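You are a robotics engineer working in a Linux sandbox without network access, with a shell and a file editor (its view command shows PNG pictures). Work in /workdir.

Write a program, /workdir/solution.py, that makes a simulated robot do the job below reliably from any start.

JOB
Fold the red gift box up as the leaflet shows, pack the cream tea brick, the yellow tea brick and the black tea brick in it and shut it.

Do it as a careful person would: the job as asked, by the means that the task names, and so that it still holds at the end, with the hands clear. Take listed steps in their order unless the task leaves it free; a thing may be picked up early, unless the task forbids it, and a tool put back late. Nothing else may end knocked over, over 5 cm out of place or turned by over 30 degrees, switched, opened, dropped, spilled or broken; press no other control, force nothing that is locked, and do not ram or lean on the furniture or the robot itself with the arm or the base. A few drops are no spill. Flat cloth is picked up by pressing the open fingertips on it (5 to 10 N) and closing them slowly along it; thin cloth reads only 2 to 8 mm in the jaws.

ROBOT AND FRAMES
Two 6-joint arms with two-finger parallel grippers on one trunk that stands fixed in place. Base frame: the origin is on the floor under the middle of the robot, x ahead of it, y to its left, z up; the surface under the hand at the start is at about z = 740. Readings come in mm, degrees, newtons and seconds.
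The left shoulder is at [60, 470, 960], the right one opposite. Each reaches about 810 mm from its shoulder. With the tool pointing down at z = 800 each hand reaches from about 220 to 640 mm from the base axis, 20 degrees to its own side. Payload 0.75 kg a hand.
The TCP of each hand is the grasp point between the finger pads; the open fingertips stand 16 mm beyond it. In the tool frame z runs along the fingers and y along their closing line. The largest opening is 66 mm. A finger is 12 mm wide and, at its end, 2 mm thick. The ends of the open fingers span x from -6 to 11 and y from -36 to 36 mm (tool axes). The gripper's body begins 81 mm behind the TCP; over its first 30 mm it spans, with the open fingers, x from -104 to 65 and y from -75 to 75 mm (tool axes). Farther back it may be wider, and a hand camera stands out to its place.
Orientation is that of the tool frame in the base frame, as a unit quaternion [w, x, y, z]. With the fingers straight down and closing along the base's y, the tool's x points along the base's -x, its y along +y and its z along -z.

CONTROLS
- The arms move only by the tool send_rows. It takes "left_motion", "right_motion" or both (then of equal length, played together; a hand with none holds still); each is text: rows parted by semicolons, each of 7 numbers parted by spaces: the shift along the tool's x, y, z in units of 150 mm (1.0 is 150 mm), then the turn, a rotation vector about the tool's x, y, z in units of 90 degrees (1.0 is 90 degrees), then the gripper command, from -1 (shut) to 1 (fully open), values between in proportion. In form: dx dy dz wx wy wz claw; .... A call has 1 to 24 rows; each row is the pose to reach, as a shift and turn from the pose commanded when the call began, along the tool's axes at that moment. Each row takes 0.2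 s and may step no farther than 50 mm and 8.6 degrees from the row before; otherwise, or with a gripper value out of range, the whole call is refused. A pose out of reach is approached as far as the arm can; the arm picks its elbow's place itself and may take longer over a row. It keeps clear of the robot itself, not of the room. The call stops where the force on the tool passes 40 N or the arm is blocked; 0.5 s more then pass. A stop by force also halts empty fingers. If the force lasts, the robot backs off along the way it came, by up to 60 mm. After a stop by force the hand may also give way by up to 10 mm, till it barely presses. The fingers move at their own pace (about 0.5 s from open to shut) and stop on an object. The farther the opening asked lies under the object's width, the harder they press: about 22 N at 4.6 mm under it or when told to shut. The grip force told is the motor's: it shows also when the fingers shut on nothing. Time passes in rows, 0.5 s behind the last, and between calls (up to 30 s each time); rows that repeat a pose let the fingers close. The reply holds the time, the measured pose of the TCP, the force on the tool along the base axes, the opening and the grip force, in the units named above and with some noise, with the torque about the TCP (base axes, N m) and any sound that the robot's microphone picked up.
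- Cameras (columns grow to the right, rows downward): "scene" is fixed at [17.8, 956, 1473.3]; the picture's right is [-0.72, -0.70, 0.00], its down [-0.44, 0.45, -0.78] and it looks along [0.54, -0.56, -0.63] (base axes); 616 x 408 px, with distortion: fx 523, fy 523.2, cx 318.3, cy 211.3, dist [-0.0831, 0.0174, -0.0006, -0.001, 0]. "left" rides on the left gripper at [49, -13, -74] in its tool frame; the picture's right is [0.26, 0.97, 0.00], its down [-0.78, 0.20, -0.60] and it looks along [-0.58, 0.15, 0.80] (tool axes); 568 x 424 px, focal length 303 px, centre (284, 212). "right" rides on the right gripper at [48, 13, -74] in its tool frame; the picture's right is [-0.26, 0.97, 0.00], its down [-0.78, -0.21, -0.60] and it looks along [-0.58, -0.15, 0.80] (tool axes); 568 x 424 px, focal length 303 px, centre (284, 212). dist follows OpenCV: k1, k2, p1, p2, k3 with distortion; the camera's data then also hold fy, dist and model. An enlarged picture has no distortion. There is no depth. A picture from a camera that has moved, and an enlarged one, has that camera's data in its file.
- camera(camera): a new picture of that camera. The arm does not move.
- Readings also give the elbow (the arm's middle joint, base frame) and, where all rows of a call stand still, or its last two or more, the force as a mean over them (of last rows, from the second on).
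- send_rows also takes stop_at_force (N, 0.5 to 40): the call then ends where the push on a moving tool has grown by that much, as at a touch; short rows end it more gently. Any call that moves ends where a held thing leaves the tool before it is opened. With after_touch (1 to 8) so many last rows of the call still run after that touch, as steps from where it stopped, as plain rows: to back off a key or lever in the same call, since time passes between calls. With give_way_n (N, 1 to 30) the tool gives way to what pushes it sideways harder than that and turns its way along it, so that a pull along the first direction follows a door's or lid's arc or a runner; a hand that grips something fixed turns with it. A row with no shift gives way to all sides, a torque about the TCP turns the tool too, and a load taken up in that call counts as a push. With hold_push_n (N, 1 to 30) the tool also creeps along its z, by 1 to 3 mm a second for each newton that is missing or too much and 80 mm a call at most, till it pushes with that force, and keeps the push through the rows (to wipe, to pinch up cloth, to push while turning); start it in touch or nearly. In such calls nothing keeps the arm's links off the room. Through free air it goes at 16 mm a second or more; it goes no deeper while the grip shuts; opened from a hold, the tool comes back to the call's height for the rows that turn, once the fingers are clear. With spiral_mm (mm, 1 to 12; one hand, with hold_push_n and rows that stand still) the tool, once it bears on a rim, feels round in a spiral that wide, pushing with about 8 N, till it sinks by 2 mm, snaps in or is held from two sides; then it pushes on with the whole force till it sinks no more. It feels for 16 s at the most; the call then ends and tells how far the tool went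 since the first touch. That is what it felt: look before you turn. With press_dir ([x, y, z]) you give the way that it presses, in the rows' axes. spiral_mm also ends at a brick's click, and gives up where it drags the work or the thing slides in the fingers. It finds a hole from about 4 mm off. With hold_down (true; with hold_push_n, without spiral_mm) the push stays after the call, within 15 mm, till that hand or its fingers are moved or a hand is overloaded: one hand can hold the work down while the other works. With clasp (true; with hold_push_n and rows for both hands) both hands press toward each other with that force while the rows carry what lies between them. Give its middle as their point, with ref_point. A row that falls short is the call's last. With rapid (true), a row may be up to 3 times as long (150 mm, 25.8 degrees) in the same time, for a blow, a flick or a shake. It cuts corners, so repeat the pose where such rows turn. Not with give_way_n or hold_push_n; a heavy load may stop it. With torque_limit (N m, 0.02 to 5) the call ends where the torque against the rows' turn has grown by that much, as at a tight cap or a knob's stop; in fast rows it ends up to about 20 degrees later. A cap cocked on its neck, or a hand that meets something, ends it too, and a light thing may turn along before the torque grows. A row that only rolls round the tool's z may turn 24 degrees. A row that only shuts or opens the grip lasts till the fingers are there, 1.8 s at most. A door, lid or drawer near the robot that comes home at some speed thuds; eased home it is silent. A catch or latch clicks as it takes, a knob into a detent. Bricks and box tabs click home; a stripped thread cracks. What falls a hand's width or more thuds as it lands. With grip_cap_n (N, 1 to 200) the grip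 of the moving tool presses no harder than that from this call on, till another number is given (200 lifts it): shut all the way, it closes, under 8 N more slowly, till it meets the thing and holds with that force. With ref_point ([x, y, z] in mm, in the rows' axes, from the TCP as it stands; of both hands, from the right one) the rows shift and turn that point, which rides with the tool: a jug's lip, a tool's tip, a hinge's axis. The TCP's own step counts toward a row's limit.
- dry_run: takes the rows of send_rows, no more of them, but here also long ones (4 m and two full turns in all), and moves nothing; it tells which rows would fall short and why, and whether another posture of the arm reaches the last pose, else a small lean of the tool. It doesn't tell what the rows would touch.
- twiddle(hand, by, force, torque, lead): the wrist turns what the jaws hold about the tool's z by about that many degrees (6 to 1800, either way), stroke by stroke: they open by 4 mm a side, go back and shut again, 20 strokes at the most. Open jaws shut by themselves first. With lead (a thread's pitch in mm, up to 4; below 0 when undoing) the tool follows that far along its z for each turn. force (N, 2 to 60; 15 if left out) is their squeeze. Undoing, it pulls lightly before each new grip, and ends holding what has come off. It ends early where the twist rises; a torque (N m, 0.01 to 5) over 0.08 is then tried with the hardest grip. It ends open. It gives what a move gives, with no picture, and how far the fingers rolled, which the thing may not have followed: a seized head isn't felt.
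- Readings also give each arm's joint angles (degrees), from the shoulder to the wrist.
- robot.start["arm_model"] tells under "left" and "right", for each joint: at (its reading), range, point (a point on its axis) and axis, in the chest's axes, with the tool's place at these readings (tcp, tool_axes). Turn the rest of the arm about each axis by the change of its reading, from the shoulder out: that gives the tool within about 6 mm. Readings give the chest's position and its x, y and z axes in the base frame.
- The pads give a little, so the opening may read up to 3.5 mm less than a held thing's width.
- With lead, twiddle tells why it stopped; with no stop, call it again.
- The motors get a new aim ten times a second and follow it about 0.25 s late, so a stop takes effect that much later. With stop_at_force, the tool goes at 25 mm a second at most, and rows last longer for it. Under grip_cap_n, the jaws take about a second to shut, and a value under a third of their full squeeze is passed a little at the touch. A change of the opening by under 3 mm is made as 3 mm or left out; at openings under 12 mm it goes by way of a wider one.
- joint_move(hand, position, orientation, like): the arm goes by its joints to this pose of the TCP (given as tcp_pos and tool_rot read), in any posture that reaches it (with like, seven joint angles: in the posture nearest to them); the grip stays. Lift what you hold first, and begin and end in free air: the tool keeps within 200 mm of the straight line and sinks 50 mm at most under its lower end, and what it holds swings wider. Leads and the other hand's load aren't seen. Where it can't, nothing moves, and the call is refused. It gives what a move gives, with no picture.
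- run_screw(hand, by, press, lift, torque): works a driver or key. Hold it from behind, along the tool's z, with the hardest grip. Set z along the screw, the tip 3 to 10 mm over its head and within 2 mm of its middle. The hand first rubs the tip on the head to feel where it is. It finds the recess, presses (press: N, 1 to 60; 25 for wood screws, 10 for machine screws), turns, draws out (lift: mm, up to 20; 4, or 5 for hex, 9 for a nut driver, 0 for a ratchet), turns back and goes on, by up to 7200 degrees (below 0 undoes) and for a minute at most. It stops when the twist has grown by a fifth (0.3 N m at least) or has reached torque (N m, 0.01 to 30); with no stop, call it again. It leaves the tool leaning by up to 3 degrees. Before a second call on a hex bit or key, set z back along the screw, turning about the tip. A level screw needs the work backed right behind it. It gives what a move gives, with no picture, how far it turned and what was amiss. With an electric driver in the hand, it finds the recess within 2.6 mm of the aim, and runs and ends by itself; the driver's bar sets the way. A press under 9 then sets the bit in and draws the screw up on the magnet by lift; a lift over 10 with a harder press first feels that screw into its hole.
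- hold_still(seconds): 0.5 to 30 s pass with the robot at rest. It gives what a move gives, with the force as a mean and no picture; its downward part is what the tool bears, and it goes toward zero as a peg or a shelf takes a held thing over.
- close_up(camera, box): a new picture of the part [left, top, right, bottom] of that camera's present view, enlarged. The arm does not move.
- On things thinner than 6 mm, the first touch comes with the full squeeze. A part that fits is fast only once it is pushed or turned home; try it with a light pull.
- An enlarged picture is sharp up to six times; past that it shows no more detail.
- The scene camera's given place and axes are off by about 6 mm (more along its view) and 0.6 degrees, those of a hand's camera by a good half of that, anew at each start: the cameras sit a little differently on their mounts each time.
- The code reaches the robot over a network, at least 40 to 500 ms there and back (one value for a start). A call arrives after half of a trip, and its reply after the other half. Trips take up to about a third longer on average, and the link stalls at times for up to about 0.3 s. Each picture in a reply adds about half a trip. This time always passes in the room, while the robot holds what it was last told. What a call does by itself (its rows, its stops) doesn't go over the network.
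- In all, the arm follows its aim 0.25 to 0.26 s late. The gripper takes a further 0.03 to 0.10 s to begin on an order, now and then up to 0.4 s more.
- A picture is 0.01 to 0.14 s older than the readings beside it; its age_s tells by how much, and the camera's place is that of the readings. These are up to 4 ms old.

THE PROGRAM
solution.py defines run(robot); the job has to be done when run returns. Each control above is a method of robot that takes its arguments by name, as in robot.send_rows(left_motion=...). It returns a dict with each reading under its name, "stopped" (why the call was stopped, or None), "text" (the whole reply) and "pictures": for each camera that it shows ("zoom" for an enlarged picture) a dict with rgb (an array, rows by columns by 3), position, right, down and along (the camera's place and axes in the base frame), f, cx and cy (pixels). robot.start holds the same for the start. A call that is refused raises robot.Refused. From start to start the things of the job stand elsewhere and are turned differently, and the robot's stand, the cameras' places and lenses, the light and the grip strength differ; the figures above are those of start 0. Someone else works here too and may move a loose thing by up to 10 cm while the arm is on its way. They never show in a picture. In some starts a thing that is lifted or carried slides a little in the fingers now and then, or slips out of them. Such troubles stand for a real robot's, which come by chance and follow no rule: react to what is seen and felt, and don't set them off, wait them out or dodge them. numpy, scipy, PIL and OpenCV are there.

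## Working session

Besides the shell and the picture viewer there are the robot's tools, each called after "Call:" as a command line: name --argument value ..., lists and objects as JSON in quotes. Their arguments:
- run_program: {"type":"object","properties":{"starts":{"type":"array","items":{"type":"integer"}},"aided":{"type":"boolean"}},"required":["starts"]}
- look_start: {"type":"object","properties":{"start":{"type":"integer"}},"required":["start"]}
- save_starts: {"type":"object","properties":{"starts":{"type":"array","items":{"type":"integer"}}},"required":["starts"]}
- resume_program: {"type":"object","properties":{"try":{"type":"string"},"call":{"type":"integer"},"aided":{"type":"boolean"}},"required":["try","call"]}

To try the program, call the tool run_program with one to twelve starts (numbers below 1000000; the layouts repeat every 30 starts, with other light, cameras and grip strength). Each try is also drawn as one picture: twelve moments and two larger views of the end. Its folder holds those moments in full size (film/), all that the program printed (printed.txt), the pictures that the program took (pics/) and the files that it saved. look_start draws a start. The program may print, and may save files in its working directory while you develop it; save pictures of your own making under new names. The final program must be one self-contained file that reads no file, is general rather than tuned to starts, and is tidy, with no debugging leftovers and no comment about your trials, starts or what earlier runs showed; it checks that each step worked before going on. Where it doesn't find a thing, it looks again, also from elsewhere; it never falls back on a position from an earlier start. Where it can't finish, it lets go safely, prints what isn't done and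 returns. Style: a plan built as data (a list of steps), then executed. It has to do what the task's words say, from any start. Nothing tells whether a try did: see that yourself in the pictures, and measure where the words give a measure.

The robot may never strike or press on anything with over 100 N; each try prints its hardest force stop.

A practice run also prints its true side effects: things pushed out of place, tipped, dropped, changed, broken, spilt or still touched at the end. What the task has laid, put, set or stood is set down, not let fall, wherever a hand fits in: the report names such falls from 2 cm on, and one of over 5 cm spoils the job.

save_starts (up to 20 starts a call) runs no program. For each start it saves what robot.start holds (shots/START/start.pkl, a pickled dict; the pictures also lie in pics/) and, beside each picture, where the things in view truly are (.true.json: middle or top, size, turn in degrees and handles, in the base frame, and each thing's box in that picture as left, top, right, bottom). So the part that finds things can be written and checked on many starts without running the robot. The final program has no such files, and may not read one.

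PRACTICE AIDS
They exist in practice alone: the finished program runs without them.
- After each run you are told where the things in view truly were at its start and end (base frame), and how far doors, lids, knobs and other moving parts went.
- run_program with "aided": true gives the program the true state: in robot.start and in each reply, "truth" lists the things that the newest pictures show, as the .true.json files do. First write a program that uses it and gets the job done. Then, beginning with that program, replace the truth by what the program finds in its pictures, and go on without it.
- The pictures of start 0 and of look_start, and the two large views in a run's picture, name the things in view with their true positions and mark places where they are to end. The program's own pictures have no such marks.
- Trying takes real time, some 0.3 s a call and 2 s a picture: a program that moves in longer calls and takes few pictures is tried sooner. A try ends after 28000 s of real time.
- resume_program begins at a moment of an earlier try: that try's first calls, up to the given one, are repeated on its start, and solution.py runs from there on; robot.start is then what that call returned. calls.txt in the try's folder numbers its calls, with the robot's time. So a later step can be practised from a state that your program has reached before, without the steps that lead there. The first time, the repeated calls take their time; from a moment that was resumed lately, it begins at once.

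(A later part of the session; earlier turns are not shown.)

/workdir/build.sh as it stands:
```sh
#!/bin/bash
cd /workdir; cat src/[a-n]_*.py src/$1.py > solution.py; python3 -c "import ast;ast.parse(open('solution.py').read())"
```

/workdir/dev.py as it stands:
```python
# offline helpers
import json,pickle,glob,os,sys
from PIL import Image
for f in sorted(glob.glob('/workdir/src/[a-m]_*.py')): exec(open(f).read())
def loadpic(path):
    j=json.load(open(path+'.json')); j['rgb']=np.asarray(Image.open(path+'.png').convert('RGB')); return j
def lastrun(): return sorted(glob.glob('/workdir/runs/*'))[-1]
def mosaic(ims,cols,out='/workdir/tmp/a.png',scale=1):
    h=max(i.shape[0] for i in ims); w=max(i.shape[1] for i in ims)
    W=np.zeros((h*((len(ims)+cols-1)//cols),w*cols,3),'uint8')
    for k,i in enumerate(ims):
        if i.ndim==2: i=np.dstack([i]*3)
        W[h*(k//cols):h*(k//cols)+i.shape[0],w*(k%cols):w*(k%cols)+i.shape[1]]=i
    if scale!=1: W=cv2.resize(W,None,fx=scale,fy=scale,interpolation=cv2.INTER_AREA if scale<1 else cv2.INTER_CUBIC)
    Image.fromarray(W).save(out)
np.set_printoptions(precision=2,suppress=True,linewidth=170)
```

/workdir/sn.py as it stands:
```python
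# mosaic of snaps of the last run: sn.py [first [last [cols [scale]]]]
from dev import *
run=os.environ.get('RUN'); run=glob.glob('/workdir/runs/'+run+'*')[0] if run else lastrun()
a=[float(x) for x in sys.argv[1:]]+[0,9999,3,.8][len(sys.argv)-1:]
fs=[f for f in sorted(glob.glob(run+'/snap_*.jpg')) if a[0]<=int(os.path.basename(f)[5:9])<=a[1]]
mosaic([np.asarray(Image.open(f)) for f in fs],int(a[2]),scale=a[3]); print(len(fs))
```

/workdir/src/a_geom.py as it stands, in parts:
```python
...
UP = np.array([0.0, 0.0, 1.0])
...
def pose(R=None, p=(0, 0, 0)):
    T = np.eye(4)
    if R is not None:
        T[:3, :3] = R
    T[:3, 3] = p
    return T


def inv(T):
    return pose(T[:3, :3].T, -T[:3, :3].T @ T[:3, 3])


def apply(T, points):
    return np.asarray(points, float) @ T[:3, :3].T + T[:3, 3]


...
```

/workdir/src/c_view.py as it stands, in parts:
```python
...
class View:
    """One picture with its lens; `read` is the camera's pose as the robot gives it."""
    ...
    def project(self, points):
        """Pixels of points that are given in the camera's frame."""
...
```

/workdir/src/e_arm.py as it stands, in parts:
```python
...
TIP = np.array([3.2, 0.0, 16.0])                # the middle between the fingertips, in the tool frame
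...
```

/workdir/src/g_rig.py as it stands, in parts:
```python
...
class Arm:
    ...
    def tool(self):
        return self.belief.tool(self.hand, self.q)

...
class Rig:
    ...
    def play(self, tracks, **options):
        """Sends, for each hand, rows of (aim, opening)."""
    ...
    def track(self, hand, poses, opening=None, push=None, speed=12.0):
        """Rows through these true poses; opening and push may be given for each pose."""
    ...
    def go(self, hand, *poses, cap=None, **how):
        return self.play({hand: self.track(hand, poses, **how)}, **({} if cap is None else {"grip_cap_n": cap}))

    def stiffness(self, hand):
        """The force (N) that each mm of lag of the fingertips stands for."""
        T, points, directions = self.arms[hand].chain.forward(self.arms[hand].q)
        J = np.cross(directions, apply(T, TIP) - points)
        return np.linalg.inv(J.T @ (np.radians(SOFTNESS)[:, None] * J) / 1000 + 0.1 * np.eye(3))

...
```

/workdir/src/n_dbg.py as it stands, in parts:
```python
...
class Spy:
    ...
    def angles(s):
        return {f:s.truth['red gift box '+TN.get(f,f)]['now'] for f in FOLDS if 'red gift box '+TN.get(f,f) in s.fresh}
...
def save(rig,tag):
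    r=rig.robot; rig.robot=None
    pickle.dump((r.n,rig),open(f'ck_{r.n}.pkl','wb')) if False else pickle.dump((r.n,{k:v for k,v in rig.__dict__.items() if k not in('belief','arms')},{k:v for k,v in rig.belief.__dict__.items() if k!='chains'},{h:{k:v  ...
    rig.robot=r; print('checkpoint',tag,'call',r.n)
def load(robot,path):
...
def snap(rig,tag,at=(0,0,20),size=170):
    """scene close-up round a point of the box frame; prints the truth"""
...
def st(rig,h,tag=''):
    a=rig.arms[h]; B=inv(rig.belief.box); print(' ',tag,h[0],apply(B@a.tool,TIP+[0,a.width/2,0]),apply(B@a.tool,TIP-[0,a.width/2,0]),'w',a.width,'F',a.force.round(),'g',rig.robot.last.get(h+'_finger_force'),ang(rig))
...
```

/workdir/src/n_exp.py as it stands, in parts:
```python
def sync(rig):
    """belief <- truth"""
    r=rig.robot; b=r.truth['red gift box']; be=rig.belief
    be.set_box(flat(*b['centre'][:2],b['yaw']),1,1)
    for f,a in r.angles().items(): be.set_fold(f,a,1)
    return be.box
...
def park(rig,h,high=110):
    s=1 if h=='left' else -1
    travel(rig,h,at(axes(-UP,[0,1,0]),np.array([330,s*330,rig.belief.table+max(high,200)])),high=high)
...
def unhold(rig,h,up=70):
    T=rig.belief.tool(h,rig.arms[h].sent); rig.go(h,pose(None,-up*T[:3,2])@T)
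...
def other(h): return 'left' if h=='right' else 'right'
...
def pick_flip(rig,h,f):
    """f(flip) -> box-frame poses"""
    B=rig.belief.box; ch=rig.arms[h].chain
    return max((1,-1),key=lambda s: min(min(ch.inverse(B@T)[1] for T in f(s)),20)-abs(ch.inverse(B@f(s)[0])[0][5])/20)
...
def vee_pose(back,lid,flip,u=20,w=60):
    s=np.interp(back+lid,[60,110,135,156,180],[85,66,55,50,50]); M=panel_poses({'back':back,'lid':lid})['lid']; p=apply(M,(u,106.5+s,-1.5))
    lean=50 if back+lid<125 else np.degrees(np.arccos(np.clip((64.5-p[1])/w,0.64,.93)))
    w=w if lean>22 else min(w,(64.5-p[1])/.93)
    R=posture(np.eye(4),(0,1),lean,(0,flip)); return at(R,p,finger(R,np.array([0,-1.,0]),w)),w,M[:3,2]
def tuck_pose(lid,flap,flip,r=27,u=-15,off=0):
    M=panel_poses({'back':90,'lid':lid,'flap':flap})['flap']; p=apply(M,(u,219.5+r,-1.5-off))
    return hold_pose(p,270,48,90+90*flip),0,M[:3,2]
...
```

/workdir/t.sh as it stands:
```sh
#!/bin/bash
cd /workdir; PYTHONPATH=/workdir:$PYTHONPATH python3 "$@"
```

```bash
cd /workdir && cat >> src/n_exp.py <<'EOF'
def tuck2(rig,h,flip,top=109):
    be=rig.belief; o=other(h); A,O=rig.arms[h],rig.arms[o]
    B=be.box; R=B[:3,:3]
    T=be.tool(o,O.sent); rig.go(o,pose(None,R@(0,-45,12))@T)
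    V=[vee_pose(90,l,flip) for l in (50,55,60)]; rig.go(h,*[B@T for T,w,n in V],opening=[w for T,w,n in V],push=-6*UP); st(rig,h,'vee')
    f0=be.angles['flap']; l=57
    fo=pick_flip(rig,o,lambda f:[tuck_pose(l,a,f)[0] for a in (f0,top)])
    T=B@tuck_pose(l-4,f0,fo,off=20)[0]; rig.go(o,pose(None,R@(0,-30,-5))@T,T)
    eo=np.zeros(3); eh=np.zeros(3); slide=0
    steps=[(57,60),(58,75),(60,92),(61,top),(62,top),(65,top),(68,top),(71,top),(73.5,top-1),(76,top-3)]
    for l,a in steps:
        Tv,w,n=vee_pose(90,max(l,60),flip); Tq,_,m=tuck_pose(l,a,fo,r=np.interp(l,[70,76],[28,22]))
        F=9*np.clip((a-f0)/45,0,1); Bo=pose(None,R@(0,slide,0))@B
        rig.play({h:rig.track(h,[B@Tv],opening=w,push=R@([0,-F*.85,-3]+eh)),o:rig.track(o,[Bo@Tq],push=R@(m*F+eo))})
        lag=(apply(B@Tv,TIP)-A.tip)@R; low=max(apply(inv(B)@A.tool,TIP+[0,s*A.width/2,0])[1] for s in (1,-1))
        slide=low-63 if F>5 else 0
        lo=(apply(pose(None,R@(0,slide,0))@B@Tq,TIP)-O.tip)@R
        eh+=.5*R.T@rig.stiffness(h)@R@lag; eo+=.6*R.T@rig.stiffness(o)@R@lo
        st(rig,o,'%d %d lag %s %s slide %.1f e %s %s'%(l,a,lag[1:],lo[1:],slide,eh[1:],eo[1:]))
    snap(rig,'in',(0,-20,40),130); save(rig,'in')
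    unhold(rig,o,70); st(rig,h,'alone')
    for a,f in ((84,10),(90,15),(92,20)):
        T,w,n=vee_pose(90,a,flip); rig.go(h,B@T,B@T,opening=w,push=-f*UP); st(rig,h,f)
    for z in (0,8,50): rig.go(h,pose(None,B[:3,:3]@(0,z/2,z))@B@T); st(rig,h,z)
    park(rig,o,200); park(rig,h,200); rig.robot.hold_still(seconds=5); snap(rig,'end',(0,-20,40),130); save(rig,'end')
EOF
cat > src/x_2.py <<'EOF'
def run(robot):
    rig=load(robot,'055_start12/ck_611.pkl'); be=rig.belief
    snap(rig,'pre',(0,-20,40),130); B=sync(rig)
    tuck2(rig,'left',np.sign((inv(B)@rig.arms['left'].tool)[1,1]))
EOF
./build.sh x_2
```

```text
(no output)
```

Call:
resume_program --try "055_start12" --call 611 --aided true

```text
start 12: the program ran to its end; ended at 1026 s after 30 calls; force stops 0; side effects: none; picture: runs/056_start12/film.png
truly, at the start (base frame, mm): red gift box middle [406.0, 112.0, 741.0], turned 31.0 degrees; tea brick middle [551.0, -61.0, 749.0], turned 58.0 degrees; red gift box inside top [405.0, 113.0, 743.0], turned 31.0 degrees; tea brick middle [279.0, -153.0, 749.0], turned 10.0 degrees; tea brick middle [368.0, -188.0, 749.0], turned 105.0 degrees; red gift box back wall middle [363.0, 185.0, 741.0], turned to -0.0 degrees (shut 90.0, open 0.0); red gift box left back ear middle [257.0, 121.0, 741.0], turned to 0.0 degrees (shut 90.0, open 0.0); red gift box left side middle [299.0, 49.0, 741.0], turned to 0.0 degrees (shut 90.0, open 0.0); red gift box lid middle [323.0, 253.0, 741.0], turned to -0.0 degrees (shut 90.0, open 0.0); red gift box left lid wing middle [224.0, 197.0, 741.0], turned to 0.0 degrees (shut 90.0, open 0.0); red gift box left front ear middle [343.0, -26.0, 741.0], turned to -0.0 degrees (shut 90.0, open 0.0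); red gift box front wall middle [449.0, 39.0, 741.0], turned to -0.0 degrees (shut 90.0, open 0.0); red gift box lid flap middle [285.0, 317.0, 741.0], turned to 0.0 degrees (shut 90.0, open 0.0); red gift box right back ear middle [470.0, 247.0, 741.0], turned to 0.0 degrees (shut 90.0, open 0.0); red gift box right lid wing middle [419.0, 313.0, 741.0], turned to 0.0 degrees (shut 90.0, open 0.0); red gift box wall top middle [462.0, 17.0, 741.0], turned to -0.0 degrees (shut 90.0, open 0.0)
truly, at the end (base frame, mm): red gift box wall top middle [413.0, -122.0, 786.0], turned to 91.1 degrees (shut 90.0, open 0.0); red gift box front wall middle [413.0, -126.0, 764.0], turned to 89.3 degrees (shut 90.0, open 0.0); red gift box lid flap middle [413.0, -114.0, 763.0], turned to 84.1 degrees (shut 90.0, open 0.0); red gift box left side middle [311.0, -64.0, 764.0], turned to 90.3 degrees (shut 90.0, open 0.0); red gift box left lid wing middle [316.0, -59.0, 767.0], turned to 91.2 degrees (shut 90.0, open 0.0); red gift box lid middle [413.0, -57.0, 784.0], turned to 95.4 degrees (shut 90.0, open 0.0); red gift box right side middle [514.0, -63.0, 764.0], turned to 89.8 degrees (shut 90.0, open 0.0); red gift box left back ear middle [336.0, -6.0, 764.0], turned to 89.4 degrees (shut 90.0, open 0.0); red gift box back wall middle [412.0, -1.0, 764.0], turned to 87.4 degrees (shut 90.0, open 0.0); samples carton middle [708.0, -311.0, 815.0], turned -88.0 degrees; lid core middle [255.0, -680.0, 758.0], turned -84.0 degrees; leaflet middle [700.0, 476.0, 873.0], turned -91.0 degrees
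truly, parts that move: red gift box back wall turns from 90 (shut) to 0 (open) degrees: -0 at the start, -0.9 to 90.7 on the way, 87.4 at the end; red gift box left back ear turns from 90 (shut) to 0 (open) degrees: 0 at the start, 0 to 93.4 on the way, 89.4 at the end; red gift box left side turns from 90 (shut) to 0 (open) degrees: 0 at the start, 0 to 90.3 on the way, 90.3 at the end; red gift box lid turns from 90 (shut) to 0 (open) degrees: -0 at the start, -0 to 95.4 on the way, 95.4 at the end; red gift box left lid wing turns from 90 (shut) to 0 (open) degrees: 0 at the start, 0 to 92.5 on the way, 91.2 at the end; red gift box left front ear turns from 90 (shut) to 0 (open) degrees: -0 at the start, -0 to -0 on the way, -0 at the end; red gift box front wall turns from 90 (shut) to 0 (open) degrees: -0 at the start, -0 to 90.6 on the way, 89.3 at the end; red gift box lid flap turns from 90 (shut) to 0 (open) degrees: 0 at the start, 0 to 106.5 on the way, 84.1 at the end
16.5 -56.9  87.6] [-16.5 -56.9  87.6] w 0.0 F [-6. -7.  6.] g 14.2 | [412, -66] t0 lid=63
  60 92 lag [1.7 1.2] [0.1 0.6] slide 0.1 e [4.7 3.2] [-0.5  0.3] r [-16.5 -52.2  79.1] [-16.5 -52.2  79.1] w 0.0 F [-8. -9.  6.] g 13.8 | [412, -66] t0 back=87 lid=67 flap=80
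  61 109 lag [-0.   1.3] [ 1.7 -1.6] slide 1.9 e [5.4 3.9] [ 2.6 -1.7] r [-14.1 -45.   75.9] [-14.1 -45.   75.9] w 0.0 F [-8. -9.  6.] g 14.0 | [413, -66] t0 back=84 flap=96 lbe=92
  62 109 lag [-0.3  0.8] [-0.4 -0.8] slide 2.0 e [5.5 4.2] [ 1.9 -1.6] r [-14.  -43.3  73.2] [-14.  -43.3  73.2] w 0.0 F [ -8. -10.   6.] g 14.1 | [413, -66] t0 flap=102 lbe=91
  65 109 lag [-0.8 -1.2] [-1.1 -1.8] slide 2.5 e [4.1 3.3] [ 1.3 -2.5] r [-14.8 -43.3  68.5] [-14.8 -43.3  68.5] w 0.0 F [-4. -5.  5.] g 13.9 | [413, -65] t0 lid=69 flap=103
  68 109 lag [ 0.1 -2.6] [-2.1 -0.1] slide 1.5 e [3.4 2.3] [-1.4 -1.6] r [-15.5 -44.1  61.2] [-15.5 -44.1  61.2] w 0.0 F [-2. -4.  5.] g 13.7 | [413, -65] t0 back=85 flap=106
  71 109 lag [ 0.8 -3.5] [-1.8 -1.3] slide 0.9 e [3.1 1.2] [-3.7 -1.1] r [-13.9 -45.7  57.6] [-13.9 -45.7  57.6] w 0.0 F [ 2. -2.  4.] g 13.5 | [413, -65] t0 back=86
  73 108 lag [ 0.8 -3.8] [-2.  -1.2] slide 1.0 e [ 2.7 -0.1] [-6.5 -0.3] r [-13.9 -46.2  55.2] [-13.9 -46.2  55.2] w 0.0 F [ 3. -1.  4.] g 13.7 | [413, -65] t0 lid=71
  76 106 lag [ 0.6 -1.2] [ 0.1 -0.8] slide 1.2 e [ 3.4 -0.1] [-6.3 -0.7] r [-14.2 -49.2  52.5] [-14.2 -49.2  52.5] w 0.0 F [ 4. -1.  5.] g 14.5 | [413, -65] t0 back=85 lid=77 flap=98
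[626 1002s] in box [413, -65, 741] 0 tilt 0 front=89 top=91 inner=88 back=85 lid=77 flap=98 rs=89 rw=93 ls=90 lbe=89 lw=92
checkpoint in call 626
  alone l [20.8 63.8 30.2] [20.8 12.6 62.7] w 60.6 F [-4.  8.  5.] g 0.5 | [413, -65] t0 flap=92 rs=90 lbe=89
  10 l [18.1 68.2 16.1] [18.2 14.6 45.1] w 60.9 F [-9. 10.  6.] g 0.9 | [413, -64] t0 back=87 lid=95 flap=85 rw=92 lw=91
  15 l [18.7 66.7 15.8] [18.4 12.8 44.1] w 60.9 F [-9. 10. 13.] g 1.7 | [413, -64] t0 back=89 lid=94 flap=86
  20 l [18.7 66.7 15.8] [18.4 12.4 44.1] w 61.2 F [-8.  9. 18.] g 3.1 | [413, -64] t0 
  0 l [19.8 65.3 17.3] [19.4 11.8 45.2] w 60.3 F [-10.  10.   3.] g 0.1 | [413, -64] t0 back=87 lid=95 flap=84
  8 l [21.  70.2 26.6] [20.5 16.8 54.5] w 60.3 F [ 11. -13.  -4.] g 0.1 | [413, -64] t0 
  50 l [20.2 89.8 69.4] [20.  36.6 97.7] w 60.3 F [ 11. -11.  -5.] g 0.0 | [413, -64] t0 
[641 1026s] end box [413, -64, 741] 0 tilt 0 front=89 top=91 inner=88 back=87 lid=95 flap=84 rs=89 rw=92 ls=90 lbe=89 lw=91
checkpoint end call 641
```

View /workdir/runs/056_start12/film.png

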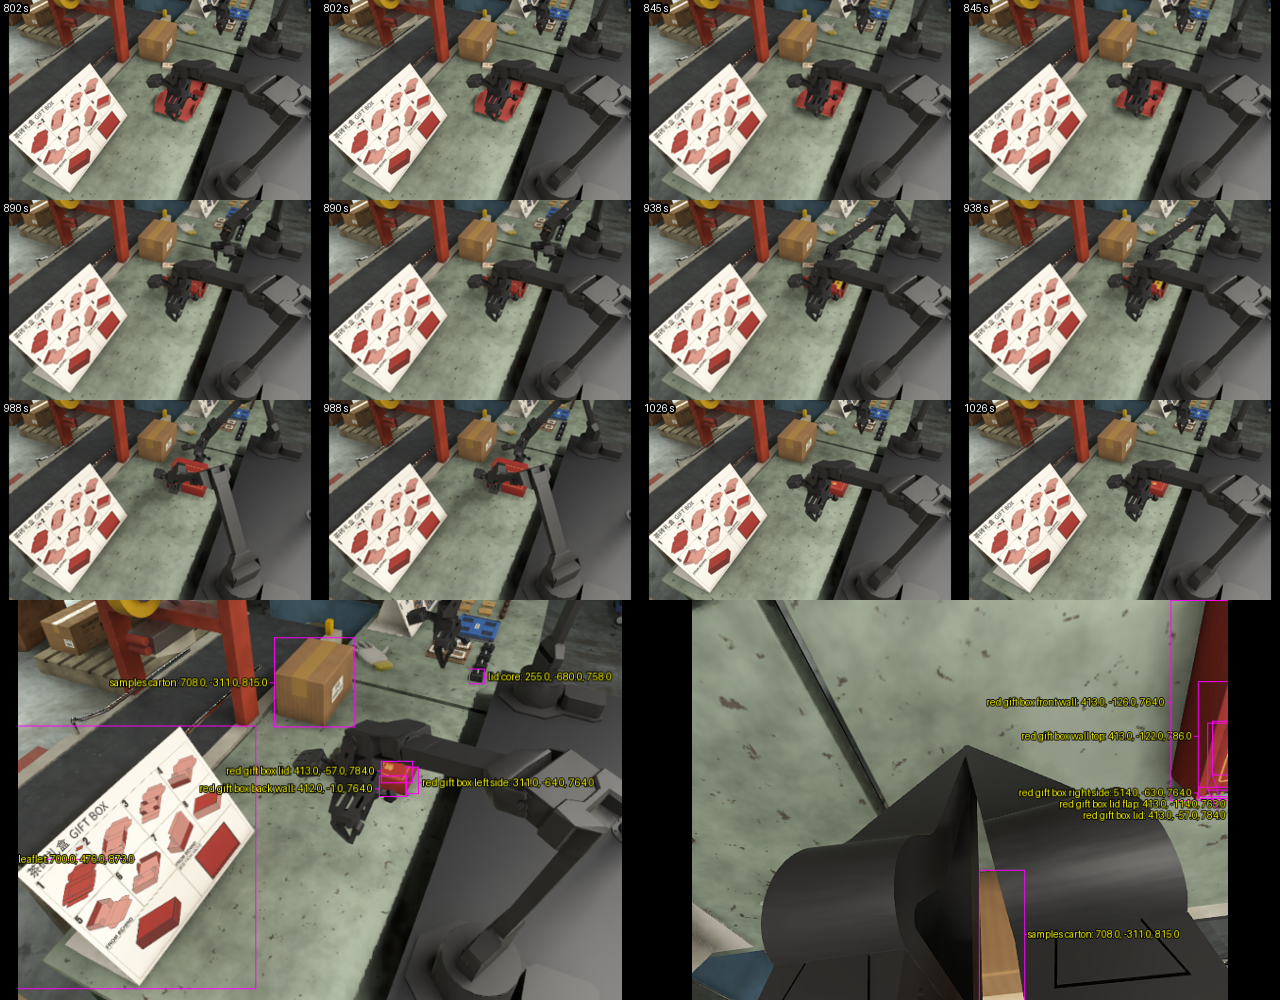

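```bash
cd /workdir && grep -n -i "heard\|\[6[0-9][0-9]\] " runs/056_start12/printed.txt; head -8 runs/056_start12/printed.txt
python3 sn.py 0 9999 3 0.7 2>/dev/null || ./t.sh sn.py 0 9999 3 0.7
```

```text
[612 988s] pre box [412, -65, 741] 1 tilt 0 front=90 top=91 inner=88 back=90 lid=42 flap=47 rw=93 ls=90 lbe=93 lw=92
  vee l [20.6 67.1 34. ] [20.6 20.3 72.9] w 60.9 F [-9.  9.  6.] g 0.8 | [412, -71] t0 front=89 top=91 inner=88 back=91 lid=53 flap=48 rw=93 ls=90 lbe=93 lw=92
  57 60 lag [-0.5  3.2] [-0.9 -0.8] slide 0.0 e [0.4 1.1] [-0.9 -0.2] r [-15.1 -58.6  98.8] [-15.1 -58.6  98.8] w 0.0 F [ 4. -1.  5.] g 14.0 | [412, -71] t0 back=90 lid=57 flap=63
  58 75 lag [1.6 1.2] [0.1 1.8] slide 0.1 e [2.5 2.1] [-1.   0.6] r [-16.5 -56.9  87.6] [-16.5 -56.9  87.6] w 0.0 F [-6. -7.  6.] g 14.2 | [412, -66] t0 lid=63
  60 92 lag [1.7 1.2] [0.1 0.6] slide 0.1 e [4.7 3.2] [-0.5  0.3] r [-16.5 -52.2  79.1] [-16.5 -52.2  79.1] w 0.0 F [-8. -9.  6.] g 13.8 | [412, -66] t0 back=87 lid=67 flap=80
  61 109 lag [-0.   1.3] [ 1.7 -1.6] slide 1.9 e [5.4 3.9] [ 2.6 -1.7] r [-14.1 -45.   75.9] [-14.1 -45.   75.9] w 0.0 F [-8. -9.  6.] g 14.0 | [413, -66] t0 back=84 flap=96 lbe=92
  62 109 lag [-0.3  0.8] [-0.4 -0.8] slide 2.0 e [5.5 4.2] [ 1.9 -1.6] r [-14.  -43.3  73.2] [-14.  -43.3  73.2] w 0.0 F [ -8. -10.   6.] g 14.1 | [413, -66] t0 flap=102 lbe=91
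  65 109 lag [-0.8 -1.2] [-1.1 -1.8] slide 2.5 e [4.1 3.3] [ 1.3 -2.5] r [-14.8 -43.3  68.5] [-14.8 -43.3  68.5] w 0.0 F [-4. -5.  5.] g 13.9 | [413, -65] t0 lid=69 flap=103
3
```

View /workdir/tmp/a.png

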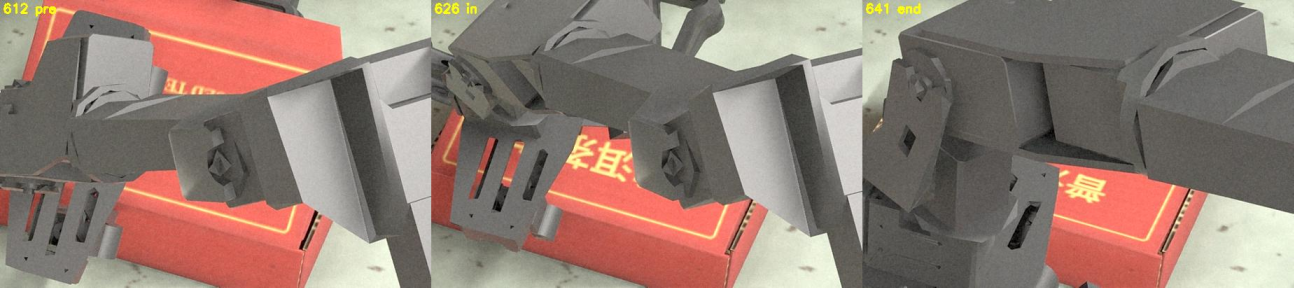

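```bash
cd /workdir && cat > tmp/l.py <<'EOF'
from dev import *
for s in range(20):
    st=pickle.load(open(f'shots/{s}/start.pkl','rb'))
    T=[]
    for c in ('scene','left','right'):
        d=json.load(open(f'shots/{s}/pics/000_{c}.true.json')); T+=d if isinstance(d,list) else d['things']
    seen=set(); out=[]
    for t in T:
        if 'centre' not in t or 'moves' in t: continue
        k=(t['name'],tuple(t['centre']))
        if k in seen: continue
        seen.add(k)
        n=t['name']; n={'red gift box':'BOX','tea brick':'b','samples carton':'carton'}.get(n,n)
        out.append('%s(%d,%d,%d)'%(n,t['centre'][0],t['centre'][1],t.get('yaw',0))+('' if n in('BOX','b','carton','leaflet') else str([int(x) for x in t['size']])))
    print(s,'cam',np.round(st['pictures']['scene']['position']).astype(int).tolist(),'sh',np.round(np.add(st['chest position'],st['arm_model']['left']['point'][1])).astype(int).tolist(),' '.join(sorted(out)))
EOF
./t.sh tmp/l.py
```

```text
0 cam [18, 956, 1473] sh [60, 470, 960] BOX(381,175,-75) b(412,-17,132) b(529,-192,-78) b(541,-81,-72)
1 cam [255, 1027, 1394] sh [60, 470, 960] BOX(387,236,-19) b(345,-17,58) b(407,-145,-125) b(541,-52,-76)
2 cam [110, 955, 1490] sh [60, 470, 960] BOX(371,260,7) b(266,-122,-158) b(279,16,105) b(423,-18,65)
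3 cam [44, 954, 1504] sh [60, 470, 960] BOX(504,251,17) b(353,-5,-152) b(454,-132,-7) b(593,-39,-112)
4 cam [128, 926, 1373] sh [60, 470, 960] BOX(361,93,20) b(320,-192,137) b(420,-109,86) b(551,-73,56)
5 cam [127, 862, 1609] sh [60, 470, 960] BOX(376,238,-142) b(350,-234,-53) b(429,-98,118) b(566,-131,-164)
6 cam [-16, 1549, 1944] sh [60, 470, 960] BOX(385,167,-95) b(402,-241,-75) b(596,-43,-177) b(617,-207,-83)
7 cam [-199, -541, 1468] sh [60, 470, 960] BOX(448,174,41) b(308,-1,122) b(477,-77,-100) b(486,-309,35)
8 cam [-300, 803, 1908] sh [60, 470, 960] BOX(295,180,-66) b(309,-5,-71) b(379,-166,155) b(477,2,-142) leaflet(727,520,-83)
9 cam [228, 773, 1682] sh [60, 470, 960] BOX(430,183,19) b(345,-304,76) b(387,-118,88) b(482,-110,178) carton(755,-310,-87)
10 cam [-28, 1026, 2026] sh [60, 470, 960] BOX(475,286,-21) b(319,-174,16) b(393,-5,-107) b(562,37,72)
11 cam [240, 776, 1640] sh [60, 470, 960] BOX(417,331,42) b(336,-166,-5) b(421,11,-129) b(552,-136,-27)
12 cam [159, 859, 1572] sh [60, 470, 960] BOX(406,112,31) b(279,-153,10) b(368,-188,105) b(551,-61,58)
13 cam [168, 1130, 1168] sh [60, 470, 960] BOX(295,214,11) b(337,-158,-96) b(382,-250,-97) b(402,14,14)
14 cam [311, 817, 1723] sh [60, 470, 960] BOX(372,212,-50) b(383,-64,30) b(396,-184,-58) b(596,-49,42)
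15 cam [128, 1074, 1460] sh [60, 470, 960] BOX(490,231,3) b(274,18,-127) b(379,-55,67) b(452,-171,63)
16 cam [24, 820, 1595] sh [60, 470, 960] BOX(312,222,-167) b(226,-208,-130) b(357,-197,-175) b(450,-139,-119)
17 cam [-181, -233, 2006] sh [60, 470, 960] BOX(406,301,-121) b(254,-66,-157) b(318,75,172) b(465,-62,56)
18 cam [159, 1087, 1422] sh [60, 470, 960] BOX(377,296,20) b(291,-1,-151) b(377,-173,-177) b(469,-107,18)
19 cam [-20, 1268, 1665] sh [60, 470, 960] BOX(427,210,11) b(269,-119,175) b(281,23,180) b(527,-58,179)
```

```bash
cd /workdir && cat > tmp/top.py <<'EOF'
from dev import *
ims=[]
for s in range(20):
    st=pickle.load(open(f'shots/{s}/start.pkl','rb')); v=View('scene',st['pictures']['scene'])
    X,Y=np.meshgrid(np.arange(850,100,-4.),np.arange(650,-650,-4.),indexing='ij'); P=np.stack([X,Y,740+0*X],-1)
    u=v.project(apply(inv(v.read),P)).astype(np.float32); im=cv2.remap(v.rgb,u[...,0],u[...,1],cv2.INTER_LINEAR)
    im=np.uint8(255*np.clip(im/np.percentile(im,99),0,1)**.8)
    for x in (200,300): cv2.line(im,(0,(850-x)//4),(12,(850-x)//4),(0,255,255))
    for y in (-400,-300,0,300): cv2.line(im,((650-y)//4,175),((650-y)//4,188),(0,255,255))
    cv2.putText(im,str(s),(4,16),0,.6,(255,255,0),2); ims.append(im)
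mosaic(ims,4)
EOF
./t.sh tmp/top.py
```

```text
(no output)
```

View /workdir/tmp/a.png

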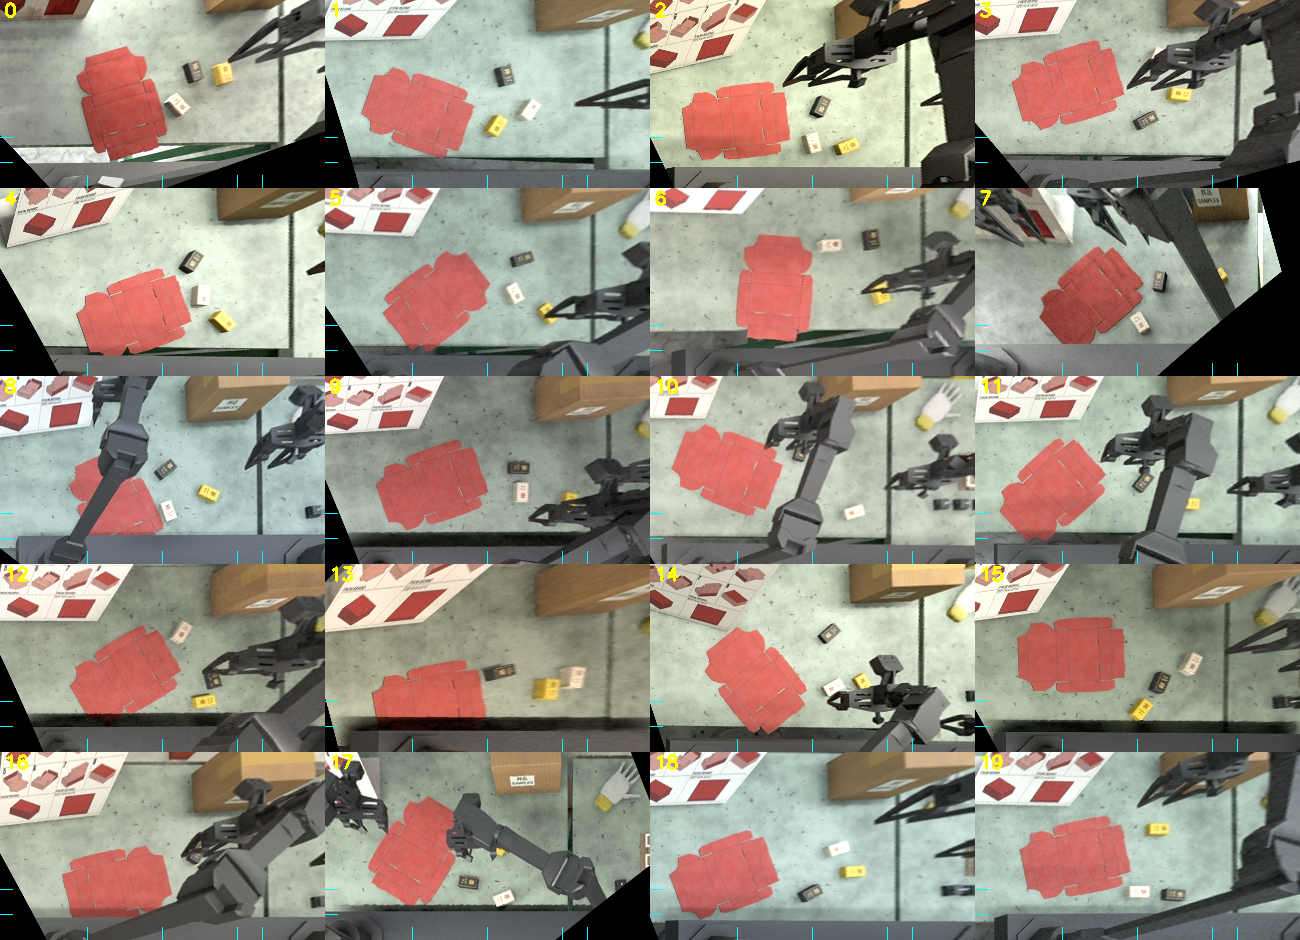

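```bash
cd /workdir && for r in 018 019 020 021 022 023 024 025; do echo "== $r"; cut -c1-170 runs/${r}_start12/printed.txt | grep -v "^checkpoint" | head -24; done
```

```text
== 018
[109 186s] pre box [336, 74, 742] 31 tilt 0 rs=20
    right tips [9.3 2.9 3.8] [9.3 2.9 3.8] w 0.0 F [ -7.6 -15.9  20.5] grip 24.8 | t0 rs=20.8
    left tips [134.5  -0.3   2.8] [83.9  0.1 45.2] w 66.0 F [17.7 -8.9 -6.1] grip 0.1 | t0 rs=20.8
   60 left tips [123.6   1.8  24.9] [72.7  1.9 67. ] w 66.0 F [20.2 -9.  -9.4] grip 0.1 | t0 rs=52.2
[118 202s] 60 box [337, 75, 741] 31 tilt 0 rs=52
top 52.2 rest 24.7 24.7
   90 left tips [109.4   2.7  32.8] [58.4  3.  74.7] w 66.0 F [19.6 -6.8 -7.2] grip 0.2 | t0 rs=79.8
[122 210s] 90 box [337, 75, 741] 31 tilt 0 rs=79
top 79.8 rest 39.0 39.0
   110 left tips [98.6  0.8 34.4] [47.5  1.  76.2] w 66.0 F [17.6 -6.1 -4.8] grip 0.1 | t0 rs=98.1
[126 219s] 110 box [337, 75, 741] 31 tilt 0 rs=98
top 98.1 rest 48.9 48.9
   130 left tips [94.8  0.7 33.6] [43.8  0.5 75.1] w 65.7 F [19.6 -1.6 -1.8] grip 0.0 | t0 rs=105.2
[130 227s] 130 box [337, 75, 741] 31 tilt 0 rs=105
top 105.2 rest 62.6 61.9
   150 left tips [91.4  0.6 25.7] [40.9 -0.1 66.8] w 65.1 F [11.9  4.8  8.5] grip 0.1 | t0 rs=116.1
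[134 236s] 150 box [337, 75, 741] 31 tilt 0 rs=116
top 116.1 rest 80.5 79.5
   170 left tips [86.5 -0.2 17. ] [36.  -1.4 58.2] w 65.1 F [15.   2.1 11.1] grip 0.1 | t0 rs=136.7 rfe=-3.0 rbe=-3.0
[138 244s] 170 box [337, 76, 741] 31 tilt 0 rs=136 rfe=-3 rbe=-3
top 136.7 rest 96.9 96.0
[142 252s] end box [335, 77, 741] 31 tilt 0 rs=71 rfe=-1 rbe=-1
== 019
[143 252s] pre box [335, 77, 741] 31 tilt 0 rs=71 rfe=-1 rbe=-1
   120 left tips [92.8  1.  35.2] [42.4  0.5 76.8] w 65.4 F [20.9 -3.6 -2. ] grip 0.0 | t0 rs=105.2 rfe=-1.2 rbe=-1.2
wait 0 top 105.2 105.2 rest 71.1
   120 left tips [92.5  1.4 34. ] [42.1  0.8 75.7] w 65.4 F [21.1 -4.4 -2.4] grip 0.0 | t0 rs=106.1 rfe=-1.2 rbe=-1.2
wait 10 top 106.1 106.5 rest 71.1
   120 left tips [92.8  0.7 35.1] [42.2  0.2 77. ] w 65.7 F [18.6 -2.5 -1.3] grip 0.0 | t0 rs=104.9 rfe=-1.2 rbe=-1.2
wait 60 top 104.9 104.8 rest 71.1
   140 left tips [88.9  3.6 26.4] [38.7  2.4 67.8] w 65.1 F [13.3  5.7  8.6] grip 0.0 | t0 rs=116.7 rfe=-1.2 rbe=-1.2
wait 0 top 116.7 116.7 rest 71.1
   160 left tips [84.5  4.4 16.5] [34.8  2.8 57.6] w 64.5 F [14.5  7.4 17.2] grip 0.0 | t0 rs=137.5 rfe=-5.6 rbe=-5.5
wait 0 top 137.5 137.5 rest 75.2
   175 left tips [82.8  4.5 15.2] [33.9  2.7 55.5] w 63.3 F [ 5.2 12.9 27.8] grip 0.0 | t0 rs=143.3 rfe=-17.6 rbe=-17.6
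wait 0 top 143.3 143.3 rest 80.1
   175 left tips [82.2  4.6 14.8] [33.5  2.8 55.1] w 63.3 F [ 6.5 11.2 26.8] grip 0.1 | t0 rs=145.0 rfe=-22.7 rbe=-22.7
wait 20 top 145.0 160.3 rest 95.9
95.9
[168 432s] end box [333, 78, 741] 31 tilt 0 rs=95 rfe=-44 rbe=-44
== 020
[38 55s] pre box [406, 112, 741] 31 tilt 0 
    left tips [21.6 40.5  1.5] [21.6 40.5  1.5] w 0.0 F [  7.7 -11.2   3.7] grip 25.7 | t0 
(0, 0) 14 hand [-0.5 45.8 -0.2] got [-1. 40.] 1.0
[44 64s] pre box [405, 154, 742] 32 tilt 0 
    left tips [-15.6 -35.8   1.7] [-15.6 -35.8   1.7] w 0.0 F [-8.5 17.4 24.6] grip 25.5 | t0 
(0, 0) 22 hand [  7.3 -39.7   0. ] got [  9. -39.] -1.0
[50 70s] pre box [412, 112, 742] 31 tilt 0 
   slot left tips [57.1 18.6  6.5] [ 57.  -45.9   0.7] w 64.8 F [ 0.8 -0.5 12.3] grip 0.0 | t0 
   [414.0, 110.0, 741.0] left tips [57.6 16.5  7.1] [ 57.4 -48.3   1. ] w 65.1 F [-13.4  11.1   8.6] grip 0.0 | t0 
   [415.0, 108.0, 741.0] left tips [57.8 13.3  7.1] [ 57.8 -51.5   1.1] w 65.1 F [-12.6  12.4   9.6] grip 0.1 | t0 
   [417.0, 106.0, 741.0] left tips [57.8 10.1  7.1] [ 57.8 -54.7   1. ] w 65.1 F [-12.7  12.5   8.8] grip 0.0 | t0 
   [419.0, 104.0, 741.0] left tips [58.1  7.5  7.1] [ 58.1 -57.4   1. ] w 65.1 F [-13.1  12.4  10. ] grip 0.1 | t0 
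[59 80s] pre box [418, 104, 742] 31 tilt 0 
   ear left tips [150.4  80.3   0.7] [96.7 80.7  0.7] w 53.7 F [-0.5  0.9 11.6] grip 0.8 | t0 
   closed left tips [138.4  79.3   0.4] [103.   79.5   0.6] w 35.4 F [-1.4 -0.9 11.8] grip 2.0 | t0 
[64 87s] closed box [423, 105, 741] 31 tilt 0 
   down left tips [132.8  78.8   0.5] [108.5  79.    0.7] w 24.3 F [-4.2 -0.2 11.5] grip 1.1 | t0 
    left tips [123.2  80.    0.8] [123.2  80.    0.8] w 0.0 F [11.5 -5.4 -6.1] grip 7.3 | t0 
[67 91s] turned box [427, 108, 742] 31 tilt 0 
[69 94s] back box [427, 108, 742] 31 tilt 0 
   10 left tips [123.9  80.7   0.8] [123.9  80.7   0.8] w 0.0 F [11.3 -5.6 -5. ] grip 7.1 | t0 
   20 left tips [121.3  82.    2.3] [121.3  82.    2.3] w 0.0 F [ 9.9 -7.3 -6.2] grip 7.5 | t0 
   30 left tips [120.   82.1   6.2] [120.   82.1   6.2] w 0.0 F [ 1.3 -1.   2.3] grip 7.2 | t0 
   40 left tips [118.   82.1   8.9] [118.   82.1   8.9] w 0.0 F [ 1.5 -0.5  3.1] grip 7.0 | t0 
== 021
[38 55s] pre box [406, 112, 741] 31 tilt 0 
   ear left tips [148.1  78.3  -1.6] [96.3 78.2  0.7] w 51.9 F [-1.8  1.6 10.4] grip 0.3 | t0 
   closed left tips [145.9  77.9  -1.2] [103.6  77.9   0.7] w 42.3 F [-1.7  1.7 11.3] grip 10.3 | t0 rs=0.5
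[43 67s] closed box [406, 112, 742] 30 tilt 0 
   down left tips [143.1  76.1  -0. ] [104.1  76.4  -0.2] w 39.0 F [ 8.8 -3.3  0.3] grip 8.9 | t0 rs=1.1 rbe=1.3
    left tips [139.9  66.2   0.3] [106.2  85.8   0.1] w 39.0 F [ 9.5 -4.5 -3.9] grip 9.0 | t0 rs=1.0 rbe=1.4
[46 71s] turned box [344, 158, 742] 1 tilt 0 rs=1 rbe=1
[48 74s] back box [403, 110, 741] 30 tilt 0 rs=0 rbe=0
   10 left tips [142.5  76.5   5.8] [104.4  76.6  -0.8] w 38.7 F [ 9.4 -4.6 -2.4] grip 19.0 | t0 rs=10.1 rbe=-0.7
   20 left tips [140.8  76.5  11.9] [104.4  76.5  -1.1] w 38.7 F [10.2 -6.4 -3.8] grip 18.7 | t0 rs=18.6 rbe=-1.4
   30 left tips [136.8  76.7  18.8] [103.5  76.6  -0.3] w 38.4 F [1.6 0.1 6.8] grip 18.6 | t0 rs=28.3 rbe=-1.9
   40 left tips [133.2  76.4  25.2] [103.7  76.3   0.6] w 38.4 F [ 0.7 -0.8  8.2] grip 18.7 | t0 back=-0.2 rs=38.1 rbe=-2.4
   50 left tips [128.4  76.1  30.8] [103.6  76.    1.5] w 38.4 F [-0.8  2.1  8.9] grip 18.6 | t0 back=-0.3 lid=0.2 rs=48.0 rbe=-2.6
[54 81s] rocked box [405, 108, 742] 31 tilt 0 rs=48 rbe=-2
== 022
[38 55s] pre box [406, 112, 741] 31 tilt 0 
   pinched left tips [-99.   76.8   2.8] [-144.3   77.1    2.5] w 45.3 F [-0.9  1.6 23.3] grip 9.4 | t0 ls=2.4
[48 81s] L1 box [382, 1, 742] -87 tilt 0 
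Traceback (most recent call last):
  File "solution.py", line 886, in run
    rock_side(rig,h,-1,T2); park(rig,h); snap(rig,'rocked',(0,0,0),200); sync(rig)
    ~~~~~~~~~^^^^^^^^^^^^^
  File "solution.py", line 863, in rock_side
    rig.go(h,*[about(piv,ax,-b)@T for b in np.arange(5,a+1,5)],push=-4*UP,cap=18,speed=10); st(rig,h,'rocked')
    ~~~~~~^^^^^^^^^^^^^^^^^^^^^^^^^^^^^^^^^^^^^^^^^^^^^^^^^^^^^^^^^^^^^^^^^^^^^^^^^^^^^^^^
  File "solution.py", line 699, in go
    return self.play({hand: self.track(hand, poses, **how)}, **({} if cap is None else {"grip_cap_n": cap}))
                            ~~~~~~~~~~^^^^^^^^^^^^^^^^^^^^
  File "solution.py", line 692, in track
    readings += [arm.reading_for(T) for T in part]
                 ~~~~~~~~~~~~~~~^^^
  File "solution.py", line 612, in reading_for
    raise Trouble(f"the {self.hand} hand does not reach {np.round(T[:3, 3])}")
<run_path>.Trouble: the left hand does not reach [453. 113. 762.]
== 023
[38 55s] pre box [406, 112, 741] 31 tilt 0 
   pinched left tips [-97.9  76.9   2.7] [-144.4   76.9    2.5] w 46.5 F [-1.8  3.2 24. ] grip 8.6 | t0 lid=0.2 ls=2.9 lbe=0.3
[53 93s] L1 box [404, -8, 742] -88 tilt 0 
[59 100s] hold box [404, -8, 741] -88 tilt 0 
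   down 1.9 right tips [83.4 -2.7  9.8] [148.9  -2.1   1.9] w 66.0 F [ 2.8  2.8 20.7] grip 0.1 | t0 
   closed right tips [91.5 -5.1  9.1] [138.   -4.5   3.4] w 46.8 F [ 0.3 -0.8 -1.3] grip 0.1 | t0 
   lifted right tips [99.2 -1.4 20.8] [118.8  -1.2  18.2] w 19.8 F [-0.4 -1.1 -5.8] grip 0.0 | t0 
   lifted right tips [107.   -0.9  26.3] [107.   -0.9  26.3] w 0.0 F [-3.1 -2.7 -6.8] grip 8.7 | t0 
   lifted right tips [104.2  -0.6  34.1] [104.2  -0.6  34.1] w 0.0 F [-2.2 -2.1 -6.1] grip 8.5 | t0 
   lifted right tips [99.6 -0.9 39.7] [99.6 -0.9 39.7] w 0.0 F [-2.5 -1.8 -7.3] grip 8.3 | t0 
   released right tips [84.4 -0.4 48.8] [149.9  -0.3  40.7] w 66.0 F [ 9.4 10.1 -5.2] grip 0.0 | t0 
[69 115s] started box [405, -9, 741] -88 tilt 0 
[78 127s] hold box [404, -6, 741] -88 tilt 0 
   down -1.1 left tips [-151.2   -2.8   -1.1] [-85.7  -3.4   6.8] w 66.0 F [-2.1  2.4 14.7] grip 0.3 | t0 
   closed left tips [-147.9   -2.6   -1.3] [-94.9  -2.2   4.8] w 53.4 F [-6.3 12.5 14.4] grip 4.0 | t0 
   lifted left tips [-140.    -1.8    5.3] [-101.    -2.     9.8] w 39.3 F [-4.1 11.1 -8.3] grip 5.4 | t0 ls=8.6
   lifted left tips [-113.1    0.1   28. ] [-94.1   0.   31. ] w 19.2 F [ 2.6 -1.2 -6.4] grip 0.0 | t0 ls=5.1
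   lifted left tips [-102.     0.6   34.2] [-102.     0.6   34.2] w 0.0 F [-0.4  0.4 -6.5] grip 16.9 | t0 ls=5.1
   lifted left tips [-97.4  -1.3  40.5] [-97.4  -1.3  40.5] w 0.0 F [ 0.4  0.4 -6.3] grip 16.0 | t0 ls=5.1
   released left tips [-151.2   -0.3   36.2] [-85.7  -0.3  44.4] w 66.0 F [ 8.2 -8.9 -5.2] grip 0.1 | t0 ls=5.1
[88 142s] started box [407, -8, 741] -89 tilt 0 ls=5
   top [-9.3  4.9 16.8] left tips [-79.1  -1.1  24.9] [-54.5  -1.2  42. ] w 30.0 F [ 1.2  1.6 -5.6] grip 0.9 | t0 ls=127.3
   rest left tips [-141.     0.4   81. ] [-116.5    0.4   98.3] w 30.0 F [ 8.5 -6.  -5. ] grip 0.1 | t0 ls=70.8
[105 165s] swept box [406, -9, 742] -89 tilt 0 ls=70
== 024
[54 93s] pre box [404, -8, 742] -88 tilt 0 
[60 101s] hold box [404, -8, 741] -88 tilt 0 
   down 2.4 right tips [86.2 -2.8 25. ] [147.9  -2.1   2.4] w 65.7 F [-0.9 -2.  19.4] grip 0.1 | t0 
   pushed right tips [79.4 -1.8 25.5] [141.3  -1.7   2.7] w 66.0 F [ -6.1 -11.5   9.3] grip 0.0 | t0 
   lifted right tips [73.  -2.5 38.3] [134.7  -1.9  14.9] w 66.0 F [-1.3 -2.3 -6.4] grip 0.0 | t0 
   lifted right tips [69.1 -5.1 47.2] [130.8  -4.4  24. ] w 66.0 F [-1.7 -0.9 -7.1] grip 0.1 | t0 
   lifted right tips [64.1 -6.2 54.4] [125.9  -5.7  31.2] w 66.0 F [-2.7 -2.1 -7.5] grip 0.0 | t0 
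   released right tips [87.7 -1.  54.9] [149.8  -0.5  32.3] w 66.0 F [11.2  9.2 -4.2] grip 0.0 | t0 
[69 113s] started box [405, -9, 741] -88 tilt 0 
[78 125s] hold box [403, -6, 741] -88 tilt 0 
   down -1.1 left tips [-151.8   -1.9   -1.1] [-86.4  -2.4   8. ] w 66.0 F [ 2.9 -1.9 15.5] grip 0.0 | t0 
   pushed left tips [-146.7   -1.    -1.1] [-81.3  -0.5   7.8] w 66.0 F [-7.2 13.3 12.2] grip 0.7 | t0 
   lifted left tips [-136.8   -1.1   12.2] [-71.6  -1.7  22.6] w 66.0 F [-0.1 -0.2 -6.2] grip 0.1 | t0 
   lifted left tips [-132.4   -3.    23. ] [-67.2  -3.3  33.5] w 66.0 F [-0.9  1.1 -5.2] grip 0.1 | t0 
   lifted left tips [-126.1   -3.9   30. ] [-60.9  -4.1  40.5] w 66.0 F [ 0.3  0.4 -5.9] grip 0.0 | t0 
   released left tips [-151.6    0.1   30. ] [-86.3  -0.2  39.2] w 66.0 F [ 9.8 -9.2 -4.3] grip 0.1 | t0 
[87 137s] started box [403, -5, 741] -88 tilt 0 
== 025
[54 93s] pre box [404, -8, 742] -88 tilt 0 
   look right 137 137 shift [-4.5  0.9  0.3]
   closed right tips [87.4 -2.1  2.3] [147.9  -2.   -0.6] w 60.6 F [-7.  -5.4 20. ] grip 6.8 | t0 
   rocked right tips [87.7 -2.6  2.6] [145.   -2.5  17.1] w 59.1 F [ -9.8 -12.4  19.8] grip 6.3 | t0 rs=23.2
   rest right tips [80.9 -2.  53.3] [144.8  -1.9  69.9] w 66.0 F [-1.5 -2.4 -6.6] grip 0.0 | t0 rs=4.8
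[66 112s] cracked box [404, -8, 742] -88 tilt 0 rs=4
[73 124s] hold box [405, -9, 741] -88 tilt 0 rs=4
   top [ 9.9 12.  -4.5] right tips [49.2  1.8 41.8] [74.2  1.8 24.1] w 30.6 F [ -8.6 -10.9   5.8] grip 2.3 | t0 rs=143.6 rfe=-22.6 rbe=-22.5
   rest right tips [109.1  -1.2 100.3] [133.7  -1.1  83. ] w 30.0 F [ 6.3  4.5 -5.2] grip 0.1 | t0 rs=81.1 rfe=-8.5 rbe=-8.5
[89 146s] swept box [405, -6, 741] -87 tilt 0 rs=81 rfe=-8 rbe=-8
   look left 132 132 shift [-3.  -2.5  0.6]
   closed left tips [-146.6   -0.5   -0.1] [-88.2  -0.9   2.8] w 58.5 F [-7.7  7.7 19.7] grip 5.8 | t0 rs=81.0 rfe=-8.5 rbe=-8.5
   rocked left tips [-143.7   -0.3   16.8] [-88.1  -0.8   3.3] w 57.3 F [-6.7  9.  16.9] grip 5.9 | t0 rs=81.0 rfe=-8.5 rbe=-8.5 ls=21.9
   rest left tips [-145.5   -0.5   69.9] [-81.6  -0.4  53.7] w 66.0 F [ 0.4  0.2 -6.1] grip 0.0 | t0 rs=81.0 rfe=-8.5 rbe=-8.5 ls=4.2
[103 168s] cracked box [405, -5, 742] -88 tilt 0 rs=81 rfe=-8 rbe=-8 ls=4
[110 179s] hold box [406, -5, 741] -88 tilt 0 rs=81 rfe=-8 rbe=-8 ls=4
   top [  8.  -14.1  -1.3] left tips [-76.6  -1.2  20.2] [-51.3  -1.   37.9] w 30.9 F [-7.3 11.9  2.5] grip 3.7 | t0 rs=80.9 rfe=-8.5 rbe=-8.5 ls=142.2 lfe=-17.6 lbe=-17.
   rest left tips [-134.9    0.2   84. ] [-110.4    0.2  101.2] w 30.0 F [ 8.1 -7.1 -6.2] grip 0.0 | t0 rs=80.9 rfe=-8.5 rbe=-8.5 ls=79.7 lfe=-4.0 lbe=-4.0
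[126 202s] swept box [406, -7, 742] -88 tilt 0 rs=80 rbe=-8 ls=79 lfe=-4 lbe=-4
```

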